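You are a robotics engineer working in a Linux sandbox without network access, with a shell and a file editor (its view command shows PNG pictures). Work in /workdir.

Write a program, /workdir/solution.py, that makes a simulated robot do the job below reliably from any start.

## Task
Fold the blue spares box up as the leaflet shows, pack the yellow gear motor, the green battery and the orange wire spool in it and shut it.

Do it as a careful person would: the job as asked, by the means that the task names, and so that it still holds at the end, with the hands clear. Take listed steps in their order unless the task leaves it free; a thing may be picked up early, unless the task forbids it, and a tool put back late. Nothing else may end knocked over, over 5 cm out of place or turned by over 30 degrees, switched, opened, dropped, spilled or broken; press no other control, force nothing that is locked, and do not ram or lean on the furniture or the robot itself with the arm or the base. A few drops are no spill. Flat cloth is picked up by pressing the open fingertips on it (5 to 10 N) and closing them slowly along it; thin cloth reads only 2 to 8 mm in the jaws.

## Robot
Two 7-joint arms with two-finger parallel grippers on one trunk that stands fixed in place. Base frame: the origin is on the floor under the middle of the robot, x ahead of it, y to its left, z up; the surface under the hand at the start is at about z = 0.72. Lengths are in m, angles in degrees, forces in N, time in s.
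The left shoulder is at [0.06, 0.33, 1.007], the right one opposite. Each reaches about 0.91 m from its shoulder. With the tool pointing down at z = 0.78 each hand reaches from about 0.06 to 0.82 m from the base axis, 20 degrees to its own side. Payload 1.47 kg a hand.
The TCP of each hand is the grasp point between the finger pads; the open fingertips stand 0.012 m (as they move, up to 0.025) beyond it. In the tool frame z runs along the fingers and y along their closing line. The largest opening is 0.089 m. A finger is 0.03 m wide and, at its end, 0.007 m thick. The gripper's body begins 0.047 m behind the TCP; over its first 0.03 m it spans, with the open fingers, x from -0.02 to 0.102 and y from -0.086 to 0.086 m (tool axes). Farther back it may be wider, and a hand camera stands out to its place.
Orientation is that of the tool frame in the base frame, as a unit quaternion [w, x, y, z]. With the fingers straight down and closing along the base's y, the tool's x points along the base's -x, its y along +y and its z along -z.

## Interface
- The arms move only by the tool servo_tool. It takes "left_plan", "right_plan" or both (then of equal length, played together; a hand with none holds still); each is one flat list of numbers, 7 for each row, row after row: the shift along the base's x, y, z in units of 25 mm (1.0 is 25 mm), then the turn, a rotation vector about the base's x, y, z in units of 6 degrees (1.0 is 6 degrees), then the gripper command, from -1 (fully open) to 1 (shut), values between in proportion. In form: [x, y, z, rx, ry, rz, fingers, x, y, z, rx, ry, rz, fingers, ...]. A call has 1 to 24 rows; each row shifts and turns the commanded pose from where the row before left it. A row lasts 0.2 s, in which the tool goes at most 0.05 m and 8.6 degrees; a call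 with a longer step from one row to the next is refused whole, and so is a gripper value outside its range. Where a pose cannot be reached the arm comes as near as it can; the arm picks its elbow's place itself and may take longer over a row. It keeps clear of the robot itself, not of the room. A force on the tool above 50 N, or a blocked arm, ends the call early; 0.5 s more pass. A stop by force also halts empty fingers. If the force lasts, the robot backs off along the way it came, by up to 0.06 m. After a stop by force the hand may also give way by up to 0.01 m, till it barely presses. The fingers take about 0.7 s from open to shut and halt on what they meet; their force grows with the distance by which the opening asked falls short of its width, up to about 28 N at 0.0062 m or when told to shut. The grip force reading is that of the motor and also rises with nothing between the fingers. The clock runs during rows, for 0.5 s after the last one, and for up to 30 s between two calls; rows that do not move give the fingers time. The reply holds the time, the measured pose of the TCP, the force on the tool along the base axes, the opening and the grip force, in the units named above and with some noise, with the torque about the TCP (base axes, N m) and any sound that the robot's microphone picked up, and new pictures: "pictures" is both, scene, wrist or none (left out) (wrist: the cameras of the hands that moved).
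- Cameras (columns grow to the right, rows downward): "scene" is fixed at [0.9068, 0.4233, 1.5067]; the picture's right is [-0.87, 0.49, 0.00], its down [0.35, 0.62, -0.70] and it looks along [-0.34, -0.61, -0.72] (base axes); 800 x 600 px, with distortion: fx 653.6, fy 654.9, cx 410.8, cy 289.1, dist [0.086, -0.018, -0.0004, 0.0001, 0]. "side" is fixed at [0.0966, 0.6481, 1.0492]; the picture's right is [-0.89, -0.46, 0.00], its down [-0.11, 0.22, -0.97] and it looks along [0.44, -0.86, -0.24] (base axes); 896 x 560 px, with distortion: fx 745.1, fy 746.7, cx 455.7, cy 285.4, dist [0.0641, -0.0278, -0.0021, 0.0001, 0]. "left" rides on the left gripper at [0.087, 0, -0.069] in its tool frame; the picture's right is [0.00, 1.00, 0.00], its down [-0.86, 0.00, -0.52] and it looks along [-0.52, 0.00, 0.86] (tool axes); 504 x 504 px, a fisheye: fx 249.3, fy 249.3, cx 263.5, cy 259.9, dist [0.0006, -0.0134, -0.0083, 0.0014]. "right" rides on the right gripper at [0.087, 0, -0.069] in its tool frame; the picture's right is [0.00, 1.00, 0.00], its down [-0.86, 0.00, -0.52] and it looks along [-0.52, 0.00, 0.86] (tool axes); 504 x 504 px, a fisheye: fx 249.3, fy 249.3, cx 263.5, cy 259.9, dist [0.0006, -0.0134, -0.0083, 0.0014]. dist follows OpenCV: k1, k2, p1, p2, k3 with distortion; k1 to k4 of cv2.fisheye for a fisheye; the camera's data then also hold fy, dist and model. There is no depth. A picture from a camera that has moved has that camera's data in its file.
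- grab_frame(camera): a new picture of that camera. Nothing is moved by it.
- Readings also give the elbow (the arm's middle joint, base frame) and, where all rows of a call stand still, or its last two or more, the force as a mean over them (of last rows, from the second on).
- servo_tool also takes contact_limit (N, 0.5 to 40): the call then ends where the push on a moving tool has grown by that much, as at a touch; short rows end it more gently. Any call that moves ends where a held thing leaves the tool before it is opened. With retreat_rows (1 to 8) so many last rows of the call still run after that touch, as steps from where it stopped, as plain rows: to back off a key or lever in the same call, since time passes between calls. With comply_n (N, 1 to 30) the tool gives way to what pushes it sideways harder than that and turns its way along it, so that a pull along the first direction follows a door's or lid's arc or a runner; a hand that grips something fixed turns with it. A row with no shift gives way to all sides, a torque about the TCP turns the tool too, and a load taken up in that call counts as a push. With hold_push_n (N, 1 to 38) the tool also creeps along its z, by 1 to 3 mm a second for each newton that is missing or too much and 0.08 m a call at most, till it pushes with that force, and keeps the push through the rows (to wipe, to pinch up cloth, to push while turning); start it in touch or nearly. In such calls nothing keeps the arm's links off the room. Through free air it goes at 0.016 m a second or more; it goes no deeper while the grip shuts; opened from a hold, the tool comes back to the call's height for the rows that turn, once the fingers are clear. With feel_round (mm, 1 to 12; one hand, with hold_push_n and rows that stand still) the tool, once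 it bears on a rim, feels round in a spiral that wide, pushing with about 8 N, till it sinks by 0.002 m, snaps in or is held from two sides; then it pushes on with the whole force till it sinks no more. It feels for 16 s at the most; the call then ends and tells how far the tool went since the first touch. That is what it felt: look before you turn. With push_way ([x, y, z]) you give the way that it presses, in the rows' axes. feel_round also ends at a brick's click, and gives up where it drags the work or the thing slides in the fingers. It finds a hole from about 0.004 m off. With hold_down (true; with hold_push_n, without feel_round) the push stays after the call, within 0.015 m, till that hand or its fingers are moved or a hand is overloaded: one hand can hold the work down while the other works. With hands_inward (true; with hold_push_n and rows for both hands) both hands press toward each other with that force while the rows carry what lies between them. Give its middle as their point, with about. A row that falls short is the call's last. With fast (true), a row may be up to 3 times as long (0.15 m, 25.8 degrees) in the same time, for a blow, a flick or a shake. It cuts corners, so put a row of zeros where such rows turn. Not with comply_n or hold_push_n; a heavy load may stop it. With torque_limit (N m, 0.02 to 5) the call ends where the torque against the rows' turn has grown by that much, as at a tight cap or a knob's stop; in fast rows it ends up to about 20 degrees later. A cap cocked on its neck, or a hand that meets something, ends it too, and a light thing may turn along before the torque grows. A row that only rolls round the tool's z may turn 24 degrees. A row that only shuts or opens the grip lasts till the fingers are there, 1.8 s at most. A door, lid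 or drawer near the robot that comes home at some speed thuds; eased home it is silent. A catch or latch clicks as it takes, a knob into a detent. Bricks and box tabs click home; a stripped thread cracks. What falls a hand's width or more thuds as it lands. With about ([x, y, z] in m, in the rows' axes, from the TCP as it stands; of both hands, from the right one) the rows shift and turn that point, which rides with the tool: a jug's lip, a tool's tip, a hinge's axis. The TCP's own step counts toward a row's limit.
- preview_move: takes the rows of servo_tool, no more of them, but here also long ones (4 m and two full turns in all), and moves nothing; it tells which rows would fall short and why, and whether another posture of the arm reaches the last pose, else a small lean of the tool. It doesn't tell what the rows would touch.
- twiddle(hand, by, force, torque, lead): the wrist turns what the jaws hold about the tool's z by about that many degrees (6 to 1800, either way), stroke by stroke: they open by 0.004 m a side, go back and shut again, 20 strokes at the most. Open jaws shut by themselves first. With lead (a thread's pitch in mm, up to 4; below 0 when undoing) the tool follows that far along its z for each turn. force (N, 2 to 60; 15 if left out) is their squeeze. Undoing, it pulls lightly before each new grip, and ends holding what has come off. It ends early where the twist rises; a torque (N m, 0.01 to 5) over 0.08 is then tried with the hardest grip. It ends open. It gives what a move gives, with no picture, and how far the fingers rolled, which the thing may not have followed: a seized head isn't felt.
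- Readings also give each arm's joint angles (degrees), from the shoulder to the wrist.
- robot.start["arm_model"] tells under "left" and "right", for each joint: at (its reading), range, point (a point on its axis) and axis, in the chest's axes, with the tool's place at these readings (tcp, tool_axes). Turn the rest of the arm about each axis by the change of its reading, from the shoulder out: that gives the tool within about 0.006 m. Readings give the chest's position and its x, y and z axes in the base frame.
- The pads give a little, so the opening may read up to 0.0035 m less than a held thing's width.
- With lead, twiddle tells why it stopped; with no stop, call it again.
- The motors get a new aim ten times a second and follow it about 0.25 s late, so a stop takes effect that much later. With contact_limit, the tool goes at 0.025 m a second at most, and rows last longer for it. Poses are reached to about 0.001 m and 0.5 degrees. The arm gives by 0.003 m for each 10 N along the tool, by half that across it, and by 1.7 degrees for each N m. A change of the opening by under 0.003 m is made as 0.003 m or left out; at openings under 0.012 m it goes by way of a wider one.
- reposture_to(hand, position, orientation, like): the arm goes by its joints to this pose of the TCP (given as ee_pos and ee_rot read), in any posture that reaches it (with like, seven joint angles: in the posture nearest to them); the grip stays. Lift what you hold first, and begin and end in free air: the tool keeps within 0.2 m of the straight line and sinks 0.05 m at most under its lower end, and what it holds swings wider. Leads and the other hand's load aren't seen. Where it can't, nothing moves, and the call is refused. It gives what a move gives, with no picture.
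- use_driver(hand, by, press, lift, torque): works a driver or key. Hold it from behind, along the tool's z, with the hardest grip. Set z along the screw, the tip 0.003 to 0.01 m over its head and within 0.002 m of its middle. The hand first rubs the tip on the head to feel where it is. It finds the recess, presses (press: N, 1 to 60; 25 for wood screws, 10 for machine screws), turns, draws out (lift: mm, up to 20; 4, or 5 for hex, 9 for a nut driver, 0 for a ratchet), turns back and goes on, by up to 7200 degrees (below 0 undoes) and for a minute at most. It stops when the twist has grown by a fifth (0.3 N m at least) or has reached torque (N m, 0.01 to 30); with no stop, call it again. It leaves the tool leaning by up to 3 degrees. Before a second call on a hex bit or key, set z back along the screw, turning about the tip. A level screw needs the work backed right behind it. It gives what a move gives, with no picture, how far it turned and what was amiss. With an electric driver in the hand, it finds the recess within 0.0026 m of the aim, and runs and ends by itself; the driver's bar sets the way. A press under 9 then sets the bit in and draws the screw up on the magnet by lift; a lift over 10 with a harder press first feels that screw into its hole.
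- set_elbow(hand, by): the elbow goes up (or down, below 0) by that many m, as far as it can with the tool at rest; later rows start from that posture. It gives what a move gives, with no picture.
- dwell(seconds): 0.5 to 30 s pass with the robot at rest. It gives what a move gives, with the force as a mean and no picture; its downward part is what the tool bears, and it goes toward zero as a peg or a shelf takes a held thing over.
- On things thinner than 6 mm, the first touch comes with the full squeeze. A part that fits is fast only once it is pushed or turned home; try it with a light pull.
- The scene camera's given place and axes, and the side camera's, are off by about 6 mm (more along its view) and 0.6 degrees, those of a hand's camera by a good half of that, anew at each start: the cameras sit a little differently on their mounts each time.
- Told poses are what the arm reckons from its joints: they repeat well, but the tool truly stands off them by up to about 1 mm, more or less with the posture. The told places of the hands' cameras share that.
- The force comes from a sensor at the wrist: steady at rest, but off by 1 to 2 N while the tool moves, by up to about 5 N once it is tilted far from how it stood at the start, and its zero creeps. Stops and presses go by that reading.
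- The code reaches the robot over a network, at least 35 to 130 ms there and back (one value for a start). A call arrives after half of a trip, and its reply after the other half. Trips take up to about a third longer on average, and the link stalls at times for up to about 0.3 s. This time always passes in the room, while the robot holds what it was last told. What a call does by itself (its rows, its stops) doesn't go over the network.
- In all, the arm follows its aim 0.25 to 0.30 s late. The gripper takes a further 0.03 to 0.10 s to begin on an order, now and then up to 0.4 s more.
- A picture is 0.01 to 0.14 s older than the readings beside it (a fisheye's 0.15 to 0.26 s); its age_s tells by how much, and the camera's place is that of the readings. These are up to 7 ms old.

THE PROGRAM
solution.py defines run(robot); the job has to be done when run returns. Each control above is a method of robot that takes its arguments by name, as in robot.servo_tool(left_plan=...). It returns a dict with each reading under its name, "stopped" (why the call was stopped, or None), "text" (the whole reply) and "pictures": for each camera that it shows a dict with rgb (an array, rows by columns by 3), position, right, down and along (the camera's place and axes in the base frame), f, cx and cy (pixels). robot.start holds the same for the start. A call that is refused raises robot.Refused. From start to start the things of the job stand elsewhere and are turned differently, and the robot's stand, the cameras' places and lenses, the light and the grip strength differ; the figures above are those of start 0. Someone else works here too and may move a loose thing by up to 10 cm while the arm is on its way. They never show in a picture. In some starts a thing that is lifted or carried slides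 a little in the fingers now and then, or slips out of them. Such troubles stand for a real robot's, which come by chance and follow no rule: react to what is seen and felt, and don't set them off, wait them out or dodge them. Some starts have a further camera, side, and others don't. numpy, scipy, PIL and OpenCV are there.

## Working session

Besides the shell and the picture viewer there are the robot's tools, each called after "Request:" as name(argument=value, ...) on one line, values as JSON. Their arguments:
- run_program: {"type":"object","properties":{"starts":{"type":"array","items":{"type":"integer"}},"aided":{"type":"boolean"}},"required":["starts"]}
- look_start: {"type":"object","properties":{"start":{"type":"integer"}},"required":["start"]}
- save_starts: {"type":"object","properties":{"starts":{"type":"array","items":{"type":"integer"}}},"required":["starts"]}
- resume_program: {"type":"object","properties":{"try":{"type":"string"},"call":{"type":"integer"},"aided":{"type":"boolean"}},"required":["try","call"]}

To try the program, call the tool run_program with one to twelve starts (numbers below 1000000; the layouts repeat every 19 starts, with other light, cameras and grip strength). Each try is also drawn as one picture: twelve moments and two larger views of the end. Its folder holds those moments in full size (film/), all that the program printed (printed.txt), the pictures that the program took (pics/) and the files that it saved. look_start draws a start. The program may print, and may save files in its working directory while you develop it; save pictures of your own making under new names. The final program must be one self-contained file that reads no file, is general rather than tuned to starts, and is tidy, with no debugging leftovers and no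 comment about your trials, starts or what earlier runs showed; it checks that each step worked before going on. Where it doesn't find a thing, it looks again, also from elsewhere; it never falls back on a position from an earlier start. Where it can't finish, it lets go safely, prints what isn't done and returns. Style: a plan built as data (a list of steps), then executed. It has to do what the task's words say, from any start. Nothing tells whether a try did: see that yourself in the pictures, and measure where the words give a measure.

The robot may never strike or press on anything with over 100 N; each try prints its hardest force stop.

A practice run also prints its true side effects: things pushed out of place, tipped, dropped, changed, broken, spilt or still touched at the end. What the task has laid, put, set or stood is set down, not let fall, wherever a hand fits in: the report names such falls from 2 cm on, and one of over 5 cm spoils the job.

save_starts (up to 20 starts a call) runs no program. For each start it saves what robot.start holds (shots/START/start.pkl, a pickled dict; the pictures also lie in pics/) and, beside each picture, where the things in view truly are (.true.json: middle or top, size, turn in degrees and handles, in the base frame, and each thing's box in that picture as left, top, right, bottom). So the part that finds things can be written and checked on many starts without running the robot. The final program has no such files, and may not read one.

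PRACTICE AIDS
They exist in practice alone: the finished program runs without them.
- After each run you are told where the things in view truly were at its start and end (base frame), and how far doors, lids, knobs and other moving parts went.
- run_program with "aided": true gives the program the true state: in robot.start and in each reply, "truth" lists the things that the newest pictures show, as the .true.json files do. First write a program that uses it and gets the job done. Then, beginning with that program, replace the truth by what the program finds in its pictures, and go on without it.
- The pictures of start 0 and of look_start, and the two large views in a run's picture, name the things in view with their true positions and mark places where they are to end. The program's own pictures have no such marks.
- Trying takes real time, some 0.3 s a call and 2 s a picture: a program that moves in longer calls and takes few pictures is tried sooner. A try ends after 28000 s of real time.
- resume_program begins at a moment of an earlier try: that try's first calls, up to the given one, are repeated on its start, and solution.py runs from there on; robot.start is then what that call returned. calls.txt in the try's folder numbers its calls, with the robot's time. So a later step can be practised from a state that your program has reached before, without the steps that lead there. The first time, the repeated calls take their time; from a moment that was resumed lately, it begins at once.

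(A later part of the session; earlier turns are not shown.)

View /workdir/pics/t.png

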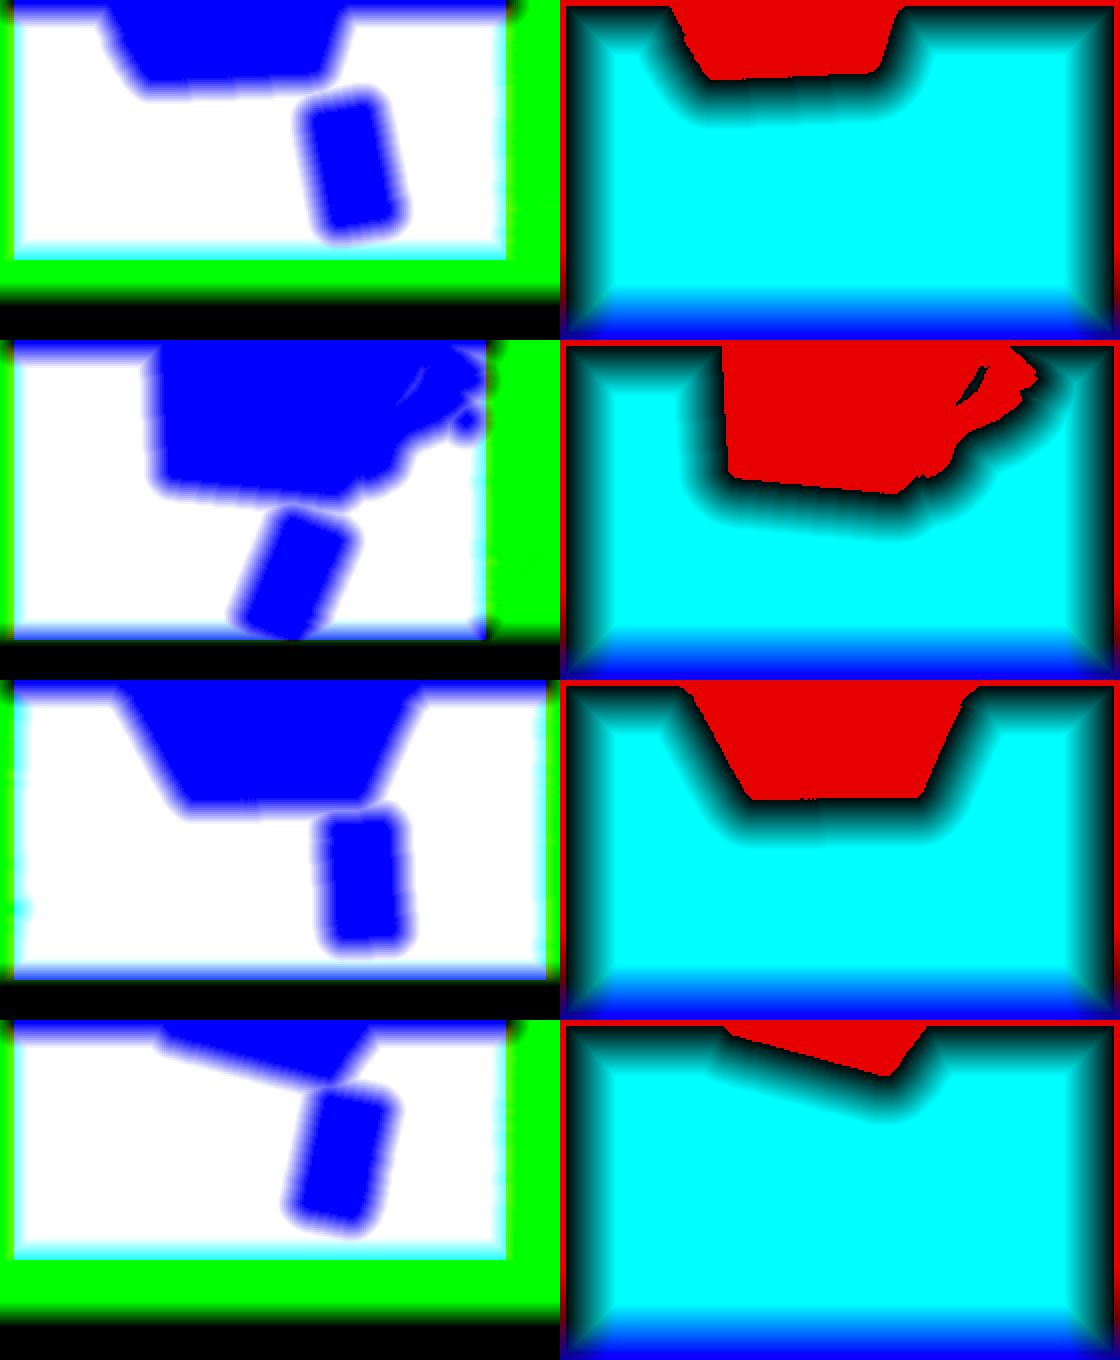

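```bash
cd /workdir && ls -la . src dev && cat src/a_geometry.py src/b_blank.py
```

```text
.:
total 64
drwxr-xr-x  8 agent agent  4096 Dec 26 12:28 .
drwxr-xr-x 22 root  root   4096 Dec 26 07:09 ..
drwxr-xr-x  2 agent agent  4096 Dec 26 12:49 dev
-rwxr-xr-x  1 agent agent   127 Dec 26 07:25 last.sh
drwxr-xr-x  2 agent agent  4096 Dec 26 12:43 pics
drwxr-xr-x 49 agent agent  4096 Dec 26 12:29 runs
drwxr-xr-x 61 agent agent  4096 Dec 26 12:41 shots
-rw-r--r--  1 agent agent 11158 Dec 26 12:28 solution.py
drwxr-xr-x  2 agent agent  4096 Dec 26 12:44 src
drwxr-xr-x  3 agent agent  4096 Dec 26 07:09 start0
-rw-r--r--  1 agent agent   564 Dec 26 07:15 tools_sum.py

dev:
total 184
drwxr-xr-x 2 agent agent  4096 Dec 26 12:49 .
drwxr-xr-x 8 agent agent  4096 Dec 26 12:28 ..
-rw-r--r-- 1 agent agent  1323 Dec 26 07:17 cam.py
-rw-r--r-- 1 agent agent  1173 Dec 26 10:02 clear.py
-rw-r--r-- 1 agent agent   780 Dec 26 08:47 crop.py
-rw-r--r-- 1 agent agent  1911 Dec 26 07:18 e1.py
-rw-r--r-- 1 agent agent   921 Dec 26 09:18 e10.py
-rw-r--r-- 1 agent agent   781 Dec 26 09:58 e11.py
-rw-r--r-- 1 agent agent   961 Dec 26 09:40 e12.py
-rw-r--r-- 1 agent agent  1583 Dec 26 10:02 e13.py
-rw-r--r-- 1 agent agent  1257 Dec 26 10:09 e14.py
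-rw-r--r-- 1 agent agent   722 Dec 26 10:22 e15.py
-rw-r--r-- 1 agent agent   937 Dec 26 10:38 e16.py
-rw-r--r-- 1 agent agent  1094 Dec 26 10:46 e17.py
-rw-r--r-- 1 agent agent  1143 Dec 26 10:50 e18.py
-rw-r--r-- 1 agent agent   449 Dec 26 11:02 e19.py
-rw-r--r-- 1 agent agent  1776 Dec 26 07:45 e2.py
-rw-r--r-- 1 agent agent  2007 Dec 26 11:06 e20.py
-rw-r--r-- 1 agent agent  1288 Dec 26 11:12 e21.py
-rw-r--r-- 1 agent agent   496 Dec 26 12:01 e22.py
-rw-r--r-- 1 agent agent   142 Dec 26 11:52 e23.py
-rw-r--r-- 1 agent agent   693 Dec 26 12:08 e24.py
-rw-r--r-- 1 agent agent  1650 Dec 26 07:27 e3.py
-rw-r--r-- 1 agent agent   792 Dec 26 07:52 e4.py
-rw-r--r-- 1 agent agent   103 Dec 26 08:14 e5.py
-rw-r--r-- 1 agent agent  2148 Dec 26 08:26 e6.py
-rw-r--r-- 1 agent agent   517 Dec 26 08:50 e7.py
-rw-r--r-- 1 agent agent   772 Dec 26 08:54 e8.py
-rw-r--r-- 1 agent agent  2767 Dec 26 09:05 e9.py
-rw-r--r-- 1 agent agent  2170 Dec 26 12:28 f1.py
-rw-r--r-- 1 agent agent   670 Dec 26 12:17 lay.py
-rw-r--r-- 1 agent agent 10113 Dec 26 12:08 lib0.py
-rw-r--r-- 1 agent agent  6061 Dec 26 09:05 prim.py
-rw-r--r-- 1 agent agent  9441 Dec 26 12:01 prim2.py
-rw-r--r-- 1 agent agent  1725 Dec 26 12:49 t1.py
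-rw-r--r-- 1 agent agent  1630 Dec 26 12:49 t2.py
-rw-r--r-- 1 agent agent   398 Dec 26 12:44 t3.py
-rw-r--r-- 1 agent agent   757 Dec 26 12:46 t4.py
-rw-r--r-- 1 agent agent   747 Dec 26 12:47 t5.py
-rw-r--r-- 1 agent agent   779 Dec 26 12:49 t6.py
-rw-r--r-- 1 agent agent  2744 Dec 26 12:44 vlib.py

src:
total 40
drwxr-xr-x 2 agent agent  4096 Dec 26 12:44 .
drwxr-xr-x 8 agent agent  4096 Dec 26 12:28 ..
-rw-r--r-- 1 agent agent  2071 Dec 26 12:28 a_geometry.py
-rw-r--r-- 1 agent agent  3506 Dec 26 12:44 b_blank.py
-rw-r--r-- 1 agent agent 12342 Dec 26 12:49 c_vision.py
-rw-r--r-- 1 agent agent  6917 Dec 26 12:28 d_arms.py
"""Fold the blue spares box, pack the three parts into it and shut it.

Lengths are in mm and angles in degrees. A pose is a 4x4 matrix; a hand's pose is that of the
middle of its shut fingertips, with z along the fingers and x toward its camera.
"""
import itertools
import re

import cv2
import numpy as np
from scipy import ndimage
from scipy.sparse import coo_matrix
from scipy.sparse.csgraph import dijkstra
from scipy.spatial.transform import Rotation


class Setback(Exception):
    """A step did not go as it should."""


# ---------------------------------------------------------------- geometry

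X, Y, Z = np.eye(3)
SAME = np.eye(4)
MIRROR_X = np.diag([-1.0, 1, 1, 1])
MIRROR_Y = np.diag([1.0, -1, 1, 1])
HALF_TURN = MIRROR_X @ MIRROR_Y
inv = np.linalg.inv


def cos(degrees):
    return np.cos(np.radians(degrees))


def sin(degrees):
    return np.sin(np.radians(degrees))


def bearing(x, y):
    return np.degrees(np.arctan2(y, x))


def wrap(degrees):
    return (degrees + 180) % 360 - 180


def norm(v):
    return np.linalg.norm(v, axis=-1)


def unit(v):
    return v / (norm(v)[..., None] + 1e-12)


def dot(a, b):
    return (a * b).sum(-1)


def shift(x=0.0, y=0.0, z=0.0):
    pose = np.eye(4)
    pose[:3, 3] = x, y, z
    return pose


def turn(axis, degrees=1.0, about=(0, 0, 0)):
    pose = np.eye(4)
    pose[:3, :3] = Rotation.from_rotvec(np.multiply(axis, degrees), degrees=True).as_matrix()
    pose[:3, 3] = about - pose[:3, :3] @ about
    return pose


def carry(pose, points):
    """The points moved by a pose, or by each of a stack of poses."""
    return points @ np.swapaxes(pose[..., :3, :3], -1, -2) + pose[..., None, :3, 3]


def tool(at, camera=0, lean=0, toward=0, corner=0):
    """Fingers down with the camera on the bearing `camera` and the wrist leaning `toward` a bearing.

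    The point of the fingertips that is `corner` along the tool's x lies `at` the given place.
    """
    down = np.diag([1.0, -1, -1, 1])
    return shift(*at) @ turn(Z, toward) @ turn(Y, lean) @ turn(Z, camera - toward) @ down @ shift(-corner)


# ---------------------------------------------------------------- the box

CARD = 3.0
WALL = 44.0


def both_halves(half):
    return half + [(-x, y) for x, y in half[::-1]]


def left_and_right(name, parent, crease, outward, outline):
    return {f'{side} {name}': (parent.format(side), (sign * crease[0], crease[1]), 90 - sign * (90 - outward),
                               [(sign * x, y) for x, y in outline])
            for side, sign in (('right', 1), ('left', -1))}


# The flat blank, with the origin under the middle of its base and y toward the lid. For each panel:
# the panel that it hangs on, a point on its crease, the bearing in which it lies from there, and its outline.
PANELS = {
    'base': (None, (0, 0), 0, both_halves([(81.5, -61.5), (81.5, 61.5)])),
    **left_and_right('side', 'base', (81.5, 0), 0, [(81.5, -58.3), (121.5, -58.3), (121.5, 58.3), (81.5, 58.3)]),
    **left_and_right('front ear', '{} side', (81.5, -58.3), -90,
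                     [(84.5, -58.3), (84.5, -108.5), (109.7, -108.5), (119.5, -88.5), (119.5, -58.3)]),
    **left_and_right('back ear', '{} side', (81.5, 58.3), 90,
                     [(84.5, 58.3), (84.5, 108.5), (109.7, 108.5), (119.5, 88.5), (119.5, 58.3)]),
    'front wall': ('base', (0, -61.5), -90, both_halves([(81.5, -61.5), (81.5, -102.5)])),
    'wall top': ('front wall', (0, -102.5), -90, both_halves([(78, -102.5), (78, -109.2)])),
    'inner wall': ('wall top', (0, -109.2), -90,
                   both_halves([(77.7, -109.2), (75.5, -145.7), (62, -145.7), (60, -148.5), (30, -148.5), (28, -145.7)])),
    'back wall': ('base', (0, 61.5), 90, both_halves([(80.5, 61.5), (80.5, 102.6)])),
    'lid': ('back wall', (0, 102.6), 90, both_halves([(77, 102.6), (77, 217)])),
    **left_and_right('wing', 'lid', (77, 159.4), 0,
                     [(77, 110.5), (91, 118), (102, 131), (109, 148), (109, 198), (77, 211)]),
    'tuck': ('lid', (0, 215.5), 90, both_halves([(71.5, 215.5), (60.5, 249.7)])),
}


def panel_poses(shape):
    """Where each panel is, for the crease angles in `shape` (flat where it has none)."""
    poses = {None: SAME}
    for name, (parent, crease, outward, _) in PANELS.items():
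        poses[name] = poses[parent] @ turn((sin(outward), -cos(outward), 0), shape.get(name, 0), (*crease, CARD / 2))
    return np.array([poses[name] for name in PANELS])


def sample_blank():
    """Points along the panels' outlines with their directions, and points spread over the panels."""
    rim, faces = [], []
    for index, (_, _, _, outline) in enumerate(PANELS.values()):
        corners = np.array(outline, float)
        for a, b in zip(corners, np.roll(corners, -1, 0)):
            count = int(norm(b - a) / 5) + 1
            rim += [(index, *(a + (b - a) * (k + 0.5) / count), *unit(b - a)) for k in range(count)]
        grid = [np.linspace(low + 2, high - 2, int((high - low) / 16) + 2) for low, high in zip(corners.min(0), corners.max(0))]
        faces += [(index, *point) for point in itertools.product(*grid)
                  if cv2.pointPolygonTest(np.float32(corners), point, False) >= 0]
    return np.array(rim), np.array(faces)


RIM, FACES = sample_blank()


def folded(shape, samples, height=CARD / 2):
    """The samples of the flat blank, at a height in the card, where they lie in a folded shape."""
    flat = np.c_[samples[:, 1:3], np.broadcast_to(height, len(samples)), np.ones(len(samples))]
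    return np.einsum('nij,nj->ni', panel_poses(shape)[samples[:, 0].astype(int)], flat)[:, :3]
```

```bash
cd /workdir && cat src/c_vision.py
```

```text
# ---------------------------------------------------------------- seeing

TABLE_COLOUR = np.float32([190, 159, 113])
CELL = 5.0
GRID_X, GRID_Y = np.arange(100, 950, CELL), np.arange(-650, 750, CELL)


def grid_at(height):
    return np.stack(np.broadcast_arrays(GRID_X[:, None], GRID_Y, height), -1)


def cells(points):
    """Indices into a map of the table."""
    return tuple(np.clip((points[..., k] - axis[0]) / CELL + 0.5, 0, len(axis) - 1).astype(int)
                 for k, axis in enumerate((GRID_X, GRID_Y)))


class Camera:
    """What is learnt about a camera: how it sits off its told place, and its colour cast."""

    def __init__(self):
        self.mount = SAME
        self.gain = None


class View:
    """One picture."""

    def __init__(self, camera, picture):
        self.camera, self.lens = camera, picture
        self.told = shift(*1000 * np.array(picture['position']))
        self.told[:3, :3] = np.transpose([picture['right'], picture['down'], picture['along']])
        rgb = picture['rgb'].astype(np.float32) + 6
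        if camera.gain is None:
            camera.gain = TABLE_COLOUR / np.median(rgb[(rgb[..., 2] < 0.74 * rgb[..., 0]) & (rgb[..., 0] > 90)], 0)
        self.rgb = cv2.GaussianBlur(rgb * camera.gain, (0, 0), 0.7)
        red, _, blue = np.moveaxis(self.rgb, -1, 0)
        self.tint = blue - red
        self.card = (blue > 1.42 * red) & (blue > 32)
        self.bare = (blue < 0.72 * red) & (red > 40)

    def pixels(self, points, mount=None):
        pose = self.told @ (self.camera.mount if mount is None else mount)
        x, y, z = np.moveaxis((points - pose[:3, 3]) @ pose[:3, :3], -1, 0)
        k = self.lens['dist']
        if self.lens['model'] == 'fisheye':
            off = np.hypot(x, y) + 1e-9
            angle = np.minimum(np.arctan2(off, z), 1.5)
            scale = angle * np.polyval([*k[3::-1], 1], angle ** 2) / off
            u, v = x * scale, y * scale
        else:
            x, y = (np.clip(w / np.maximum(z, 1), -1.2, 1.2) for w in (x, y))
            square = x * x + y * y
            scale = np.polyval([k[4], k[1], k[0], 1], square)
            u = x * scale + 2 * k[2] * x * y + k[3] * (square + 2 * x * x)
            v = y * scale + 2 * k[3] * x * y + k[2] * (square + 2 * y * y)
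        return np.stack([self.lens['f'] * u + self.lens['cx'], self.lens['fy'] * v + self.lens['cy']], -1)

    def read(self, image, points):
        return sample(image, self.pixels(points))

    def silhouette(self, place, shape):
        """The rim samples that should show against the table: which, on what face, their pixels and outward normals."""
        low, high = (self.pixels(carry(place, folded(shape, RIM, height))) for height in (0, CARD))
        ahead = self.pixels(carry(place, folded(shape, np.c_[RIM[:, 0], RIM[:, 1:3] + RIM[:, 3:5]], 0))) - low
        mask = np.zeros(np.multiply(self.card.shape, 3), np.uint8)
        for index in range(len(PANELS)):
            a, b = (np.int32(np.rint(3 * face[RIM[:, 0] == index])) for face in (low, high))
            for polygons in ([a], [b], list(np.stack([a, b, np.roll(b, 1, 0), np.roll(a, 1, 0)], 1))):
                cv2.fillPoly(mask, polygons, 1)
        which = np.tile(np.arange(len(RIM)), 2)
        normal = np.concatenate([unit(ahead)[:, ::-1] * signs for signs in ((1, -1), (-1, 1))])
        upper = dot((high - low)[which], normal) > 0
        spot = np.where(upper[:, None], high[which], low[which])
        keep = (norm(ahead)[which] > 0.3 * np.median(norm(ahead))) & (sample(mask, 3 * (spot - 2.5 * normal)[None])[0] > 0.5)
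        keep &= sample(mask, 3 * (spot + np.array([1.0, 2.5, 4])[:, None, None] * normal)).max(0) < 0.5
        return which[keep], upper[keep].astype(int), spot[keep], normal[keep]

    def edges(self, spot, normal, reach):
        """How far along each normal the card gives way to the table (nan where not), and where the picture says otherwise."""
        steps = np.arange(-reach - 2.5, reach + 3, 0.5)
        line = spot[:, None] + steps[:, None] * normal[:, None]
        tint, card, bare = (sample(image, line) for image in (self.tint, self.card, self.bare))
        bend = tint[:, 5:-5] - (tint[:, :-10] + tint[:, 10:]) / 2
        edge = (bend[:, :-1] > 0) & (bend[:, 1:] <= 0) & (card[:, :-11] > 0.5) & (bare[:, 11:] > 0.5)
        offset = np.where(edge, steps[5:-6] + 0.5 * bend[:, :-1] / (np.abs(np.diff(bend)) + 1e-6), np.inf)
        offset = np.take_along_axis(offset, np.abs(offset).argmin(1)[:, None], 1)[:, 0]
        middle = len(steps) // 2
        return np.where(edge.any(1), offset, np.nan), (bare[:, middle - 5] > 0.5) | (card[:, middle + 5] > 0.5)


def sample(image, pixels):
    if not pixels.size:
        return np.zeros(pixels.shape[:-1] + image.shape[2:])
    return cv2.remap(image if image.dtype == np.uint8 else np.float32(image), np.float32(pixels), None, cv2.INTER_LINEAR)


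def agreement(views, place, shape):
    """How many points of the model's outline the pictures bear out, and how many they speak against."""
    counts = np.zeros(2)
    for view in views:
        offset, against = view.edges(*view.silhouette(place, shape)[2:], 2)
        counts += np.isfinite(offset).sum(), (against & np.isnan(offset)).sum()
    return counts


def fit(views, place, shape, creases=(), cameras=(), reaches=(10, 6, 4, 2, 2)):
    """Bring the model's outline onto the pictures' by moving the box and the named creases.

    With `cameras`, their mounts and the table's height are found as well.
    """
    spread = np.r_[30, 30, 10, 10 if cameras else 1e-3, [12] * len(creases),
                   [4, 4, 4, 0.4, 0.4, 0.4] * len(cameras), [0.7] * 3 * len(views) * bool(cameras)]

    def model(values):
        own, angles, mounts, drifts = np.split(values, np.cumsum([4, len(creases), 6 * len(cameras)]))
        return (place @ shift(*own[[0, 1, 3]]) @ turn(Z, own[2]),
                {**shape, **{name: shape.get(name, 0) + change for name, change in zip(creases, angles)}},
                {camera: shift(*mount[:3]) @ turn(mount[3:]) for camera, mount in zip(cameras, mounts.reshape(-1, 6))},
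                dict(zip(views, drifts.reshape(-1, 3))))

    def misses(values, matches):
        at, angles, mounts, drifts = model(values)
        faces = carry(at, np.array([folded(angles, RIM, height) for height in (0, CARD)]))
        return np.concatenate([dot(view.pixels(faces[face, which] + drifts.get(view, 0), mounts.get(view.camera)) - seen, normal)
                               for view, which, face, seen, normal in matches])

    values = np.zeros(len(spread))
    for reach in reaches:
        matches = []
        for view in views:
            which, face, spot, normal = view.silhouette(*model(values)[:2])
            offset = view.edges(spot, normal, reach)[0]
            found = np.isfinite(offset)
            matches.append((view, which[found], face[found], (spot + offset[:, None] * normal)[found], normal[found]))
        miss = misses(values, matches)
        slopes = np.transpose([(misses(values + 0.01 * nudge, matches) - miss) / 0.01 for nudge in np.eye(len(values))])
        change = np.zeros(len(values))
        for _ in range(4):
            weighted = slopes.T / (1 + ((miss + slopes @ change) * 4 / reach) ** 2)
            change = -np.linalg.solve(weighted @ slopes + np.diag(spread ** -2.0), weighted @ miss + values / spread ** 2)
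        values = values + change
        for camera, mount in model(values)[2].items():
            camera.mount = mount
    return model(values)[:2]


def search(views, shape, table, turns):
    """Where on the table, at one of the turns, a box of this shape covers the most card and the least wood."""
    points = folded(shape, FACES)
    levels, level = np.unique(np.rint(points[:, 2] / 10), return_inverse=True)
    votes = np.array([sum(view.read(view.card - 2.0 * view.bare, grid_at(table + 10 * height)) for view in views)
                      for height in levels])
    votes = np.pad(votes, ((0, 0), (60, 60), (60, 60)))
    best = []
    for degrees in turns:
        offsets = np.int32(np.rint(carry(turn(Z, degrees), points)[:, :2] / CELL)) + 60
        score = sum(votes[k, i:i + len(GRID_X), j:j + len(GRID_Y)] for k, (i, j) in zip(level, offsets))
        i, j = np.unravel_index(score.argmax(), score.shape)
        best.append((score[i, j], GRID_X[i], GRID_Y[j], degrees))
    _, x, y, degrees = max(best)
    return shift(x, y, table) @ turn(Z, degrees)


def yellow(red, green, blue):
    return (green > 0.9 * red) & (green < 1.12 * red) & (blue < 0.63 * green) & (green > 60)


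def green(red, green, blue):
    return (green > 1.25 * red) & (green > 1.2 * blue) & (green > 40)


def orange(red, green, blue):
    return (green < 0.66 * red) & (blue < 0.55 * red) & (red > 50)


# For each part: its colour, its length and its height.
PARTS = {'yellow gear motor': (yellow, 61, 22), 'green battery': (green, 68, 19), 'orange wire spool': (orange, 48, 28)}


def spot_part(views, name, table, within):
    """Roughly where on the map's cells `within` a part's colour shows, or None."""
    colour, _, height = PARTS[name]
    grid = grid_at(table + 4 + height / 2)
    votes = sum(np.minimum(ndimage.gaussian_filter(view.read(colour(*np.moveaxis(view.rgb, -1, 0)), grid), 3), 0.25)
                for view in views) * within
    if votes.max() < 0.04:
        return None
    peaks, _ = ndimage.label(votes > 0.7 * votes.max())
    return grid[peaks == peaks.flat[votes.argmax()]].mean(0) * (1, 1, 0) + table * Z


class Room:
    """What stands on the table beside the box: the tray, the leaflet that leans away behind it, and the table's edges."""

    LOW, LEVEL = 36, 10

    def __init__(self, views, place):
        self.table = place[2, 3]
        grid = grid_at(self.table)
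        wood = seen = shine = 0
        for view in views:
            red, green, _ = np.moveaxis(view.rgb, -1, 0)
            lit = view.rgb.max(-1) > 45
            lit[430:] &= view.lens['model'] != 'fisheye'
            plain = lit & view.bare & (green > 0.78 * red) & (green < 0.92 * red)
            wood, seen, shine = (total + view.read(image, grid) for total, image in ((wood, plain), (seen, lit), (shine, plain * red)))
        rise = np.diff(ndimage.gaussian_filter1d(np.percentile(shine / (seen + 0.01), 60, axis=1), 1), prepend=0)
        self.edge = GRID_X[np.argmax(rise * (GRID_X < place[0, 3]) * (GRID_X > 150))]
        blank = np.zeros(grid.shape[:2], bool)
        blank[cells(carry(place, folded({}, np.r_[RIM[:, :3], FACES])))] = True
        blank = ndimage.binary_dilation(ndimage.binary_closing(blank, iterations=3), iterations=1)
        taken = ndimage.binary_opening((wood < 0.4 * seen + 0.01) & ~blank, iterations=2, border_value=1) | (grid[..., 0] < self.edge)
        sides = GRID_Y[np.mean(taken[GRID_X > self.edge], 0) < 0.85][[0, -1]]
        self.top = (grid[..., 0] > self.edge) & (GRID_Y > sides[0] + 20) & (GRID_Y < sides[1] - 20)
        self.parts = {name: spot_part(views, name, self.table, self.top & (grid[..., 0] < 800)) for name in PARTS}
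        tray = np.any([norm(grid - at) < 100 for at in self.parts.values() if at is not None] + [~self.top], 0)
        tall = ndimage.binary_opening(taken & ~tray, iterations=3, border_value=1)
        foot = np.where(tall.any(0), GRID_X[tall.argmax(0)], np.inf)
        foot = ndimage.grey_erosion(np.minimum(foot, 2000), structure=-0.4 * CELL * np.abs(np.arange(-16, 17)))
        height = np.clip(1.4 * (grid[..., 0] - foot) + self.LEVEL, 0, 330) * tall
        solid = height[..., None] > self.LEVEL * np.arange(45)
        self.to_tall = ndimage.distance_transform_edt(~solid, (CELL, CELL, self.LEVEL)) if solid.any() else solid + 999.0
        self.to_low = CELL * (ndimage.distance_transform_edt(~taken) - ndimage.distance_transform_edt(taken))
        self.to_things = CELL * ndimage.distance_transform_edt(~(taken & self.top | (grid[..., 0] < 185)))

    def clearance(self, points, low=None):
        """How far the points are from the leaflet, and from the low things of the distance map `low`."""
        height = points[..., 2] - self.table
        tall = self.to_tall[(*cells(points), np.clip(height / self.LEVEL + 0.5, 0, 44).astype(int))]
        return tall if low is None else np.minimum(tall, np.maximum(low[cells(points)], height - self.LOW))
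```

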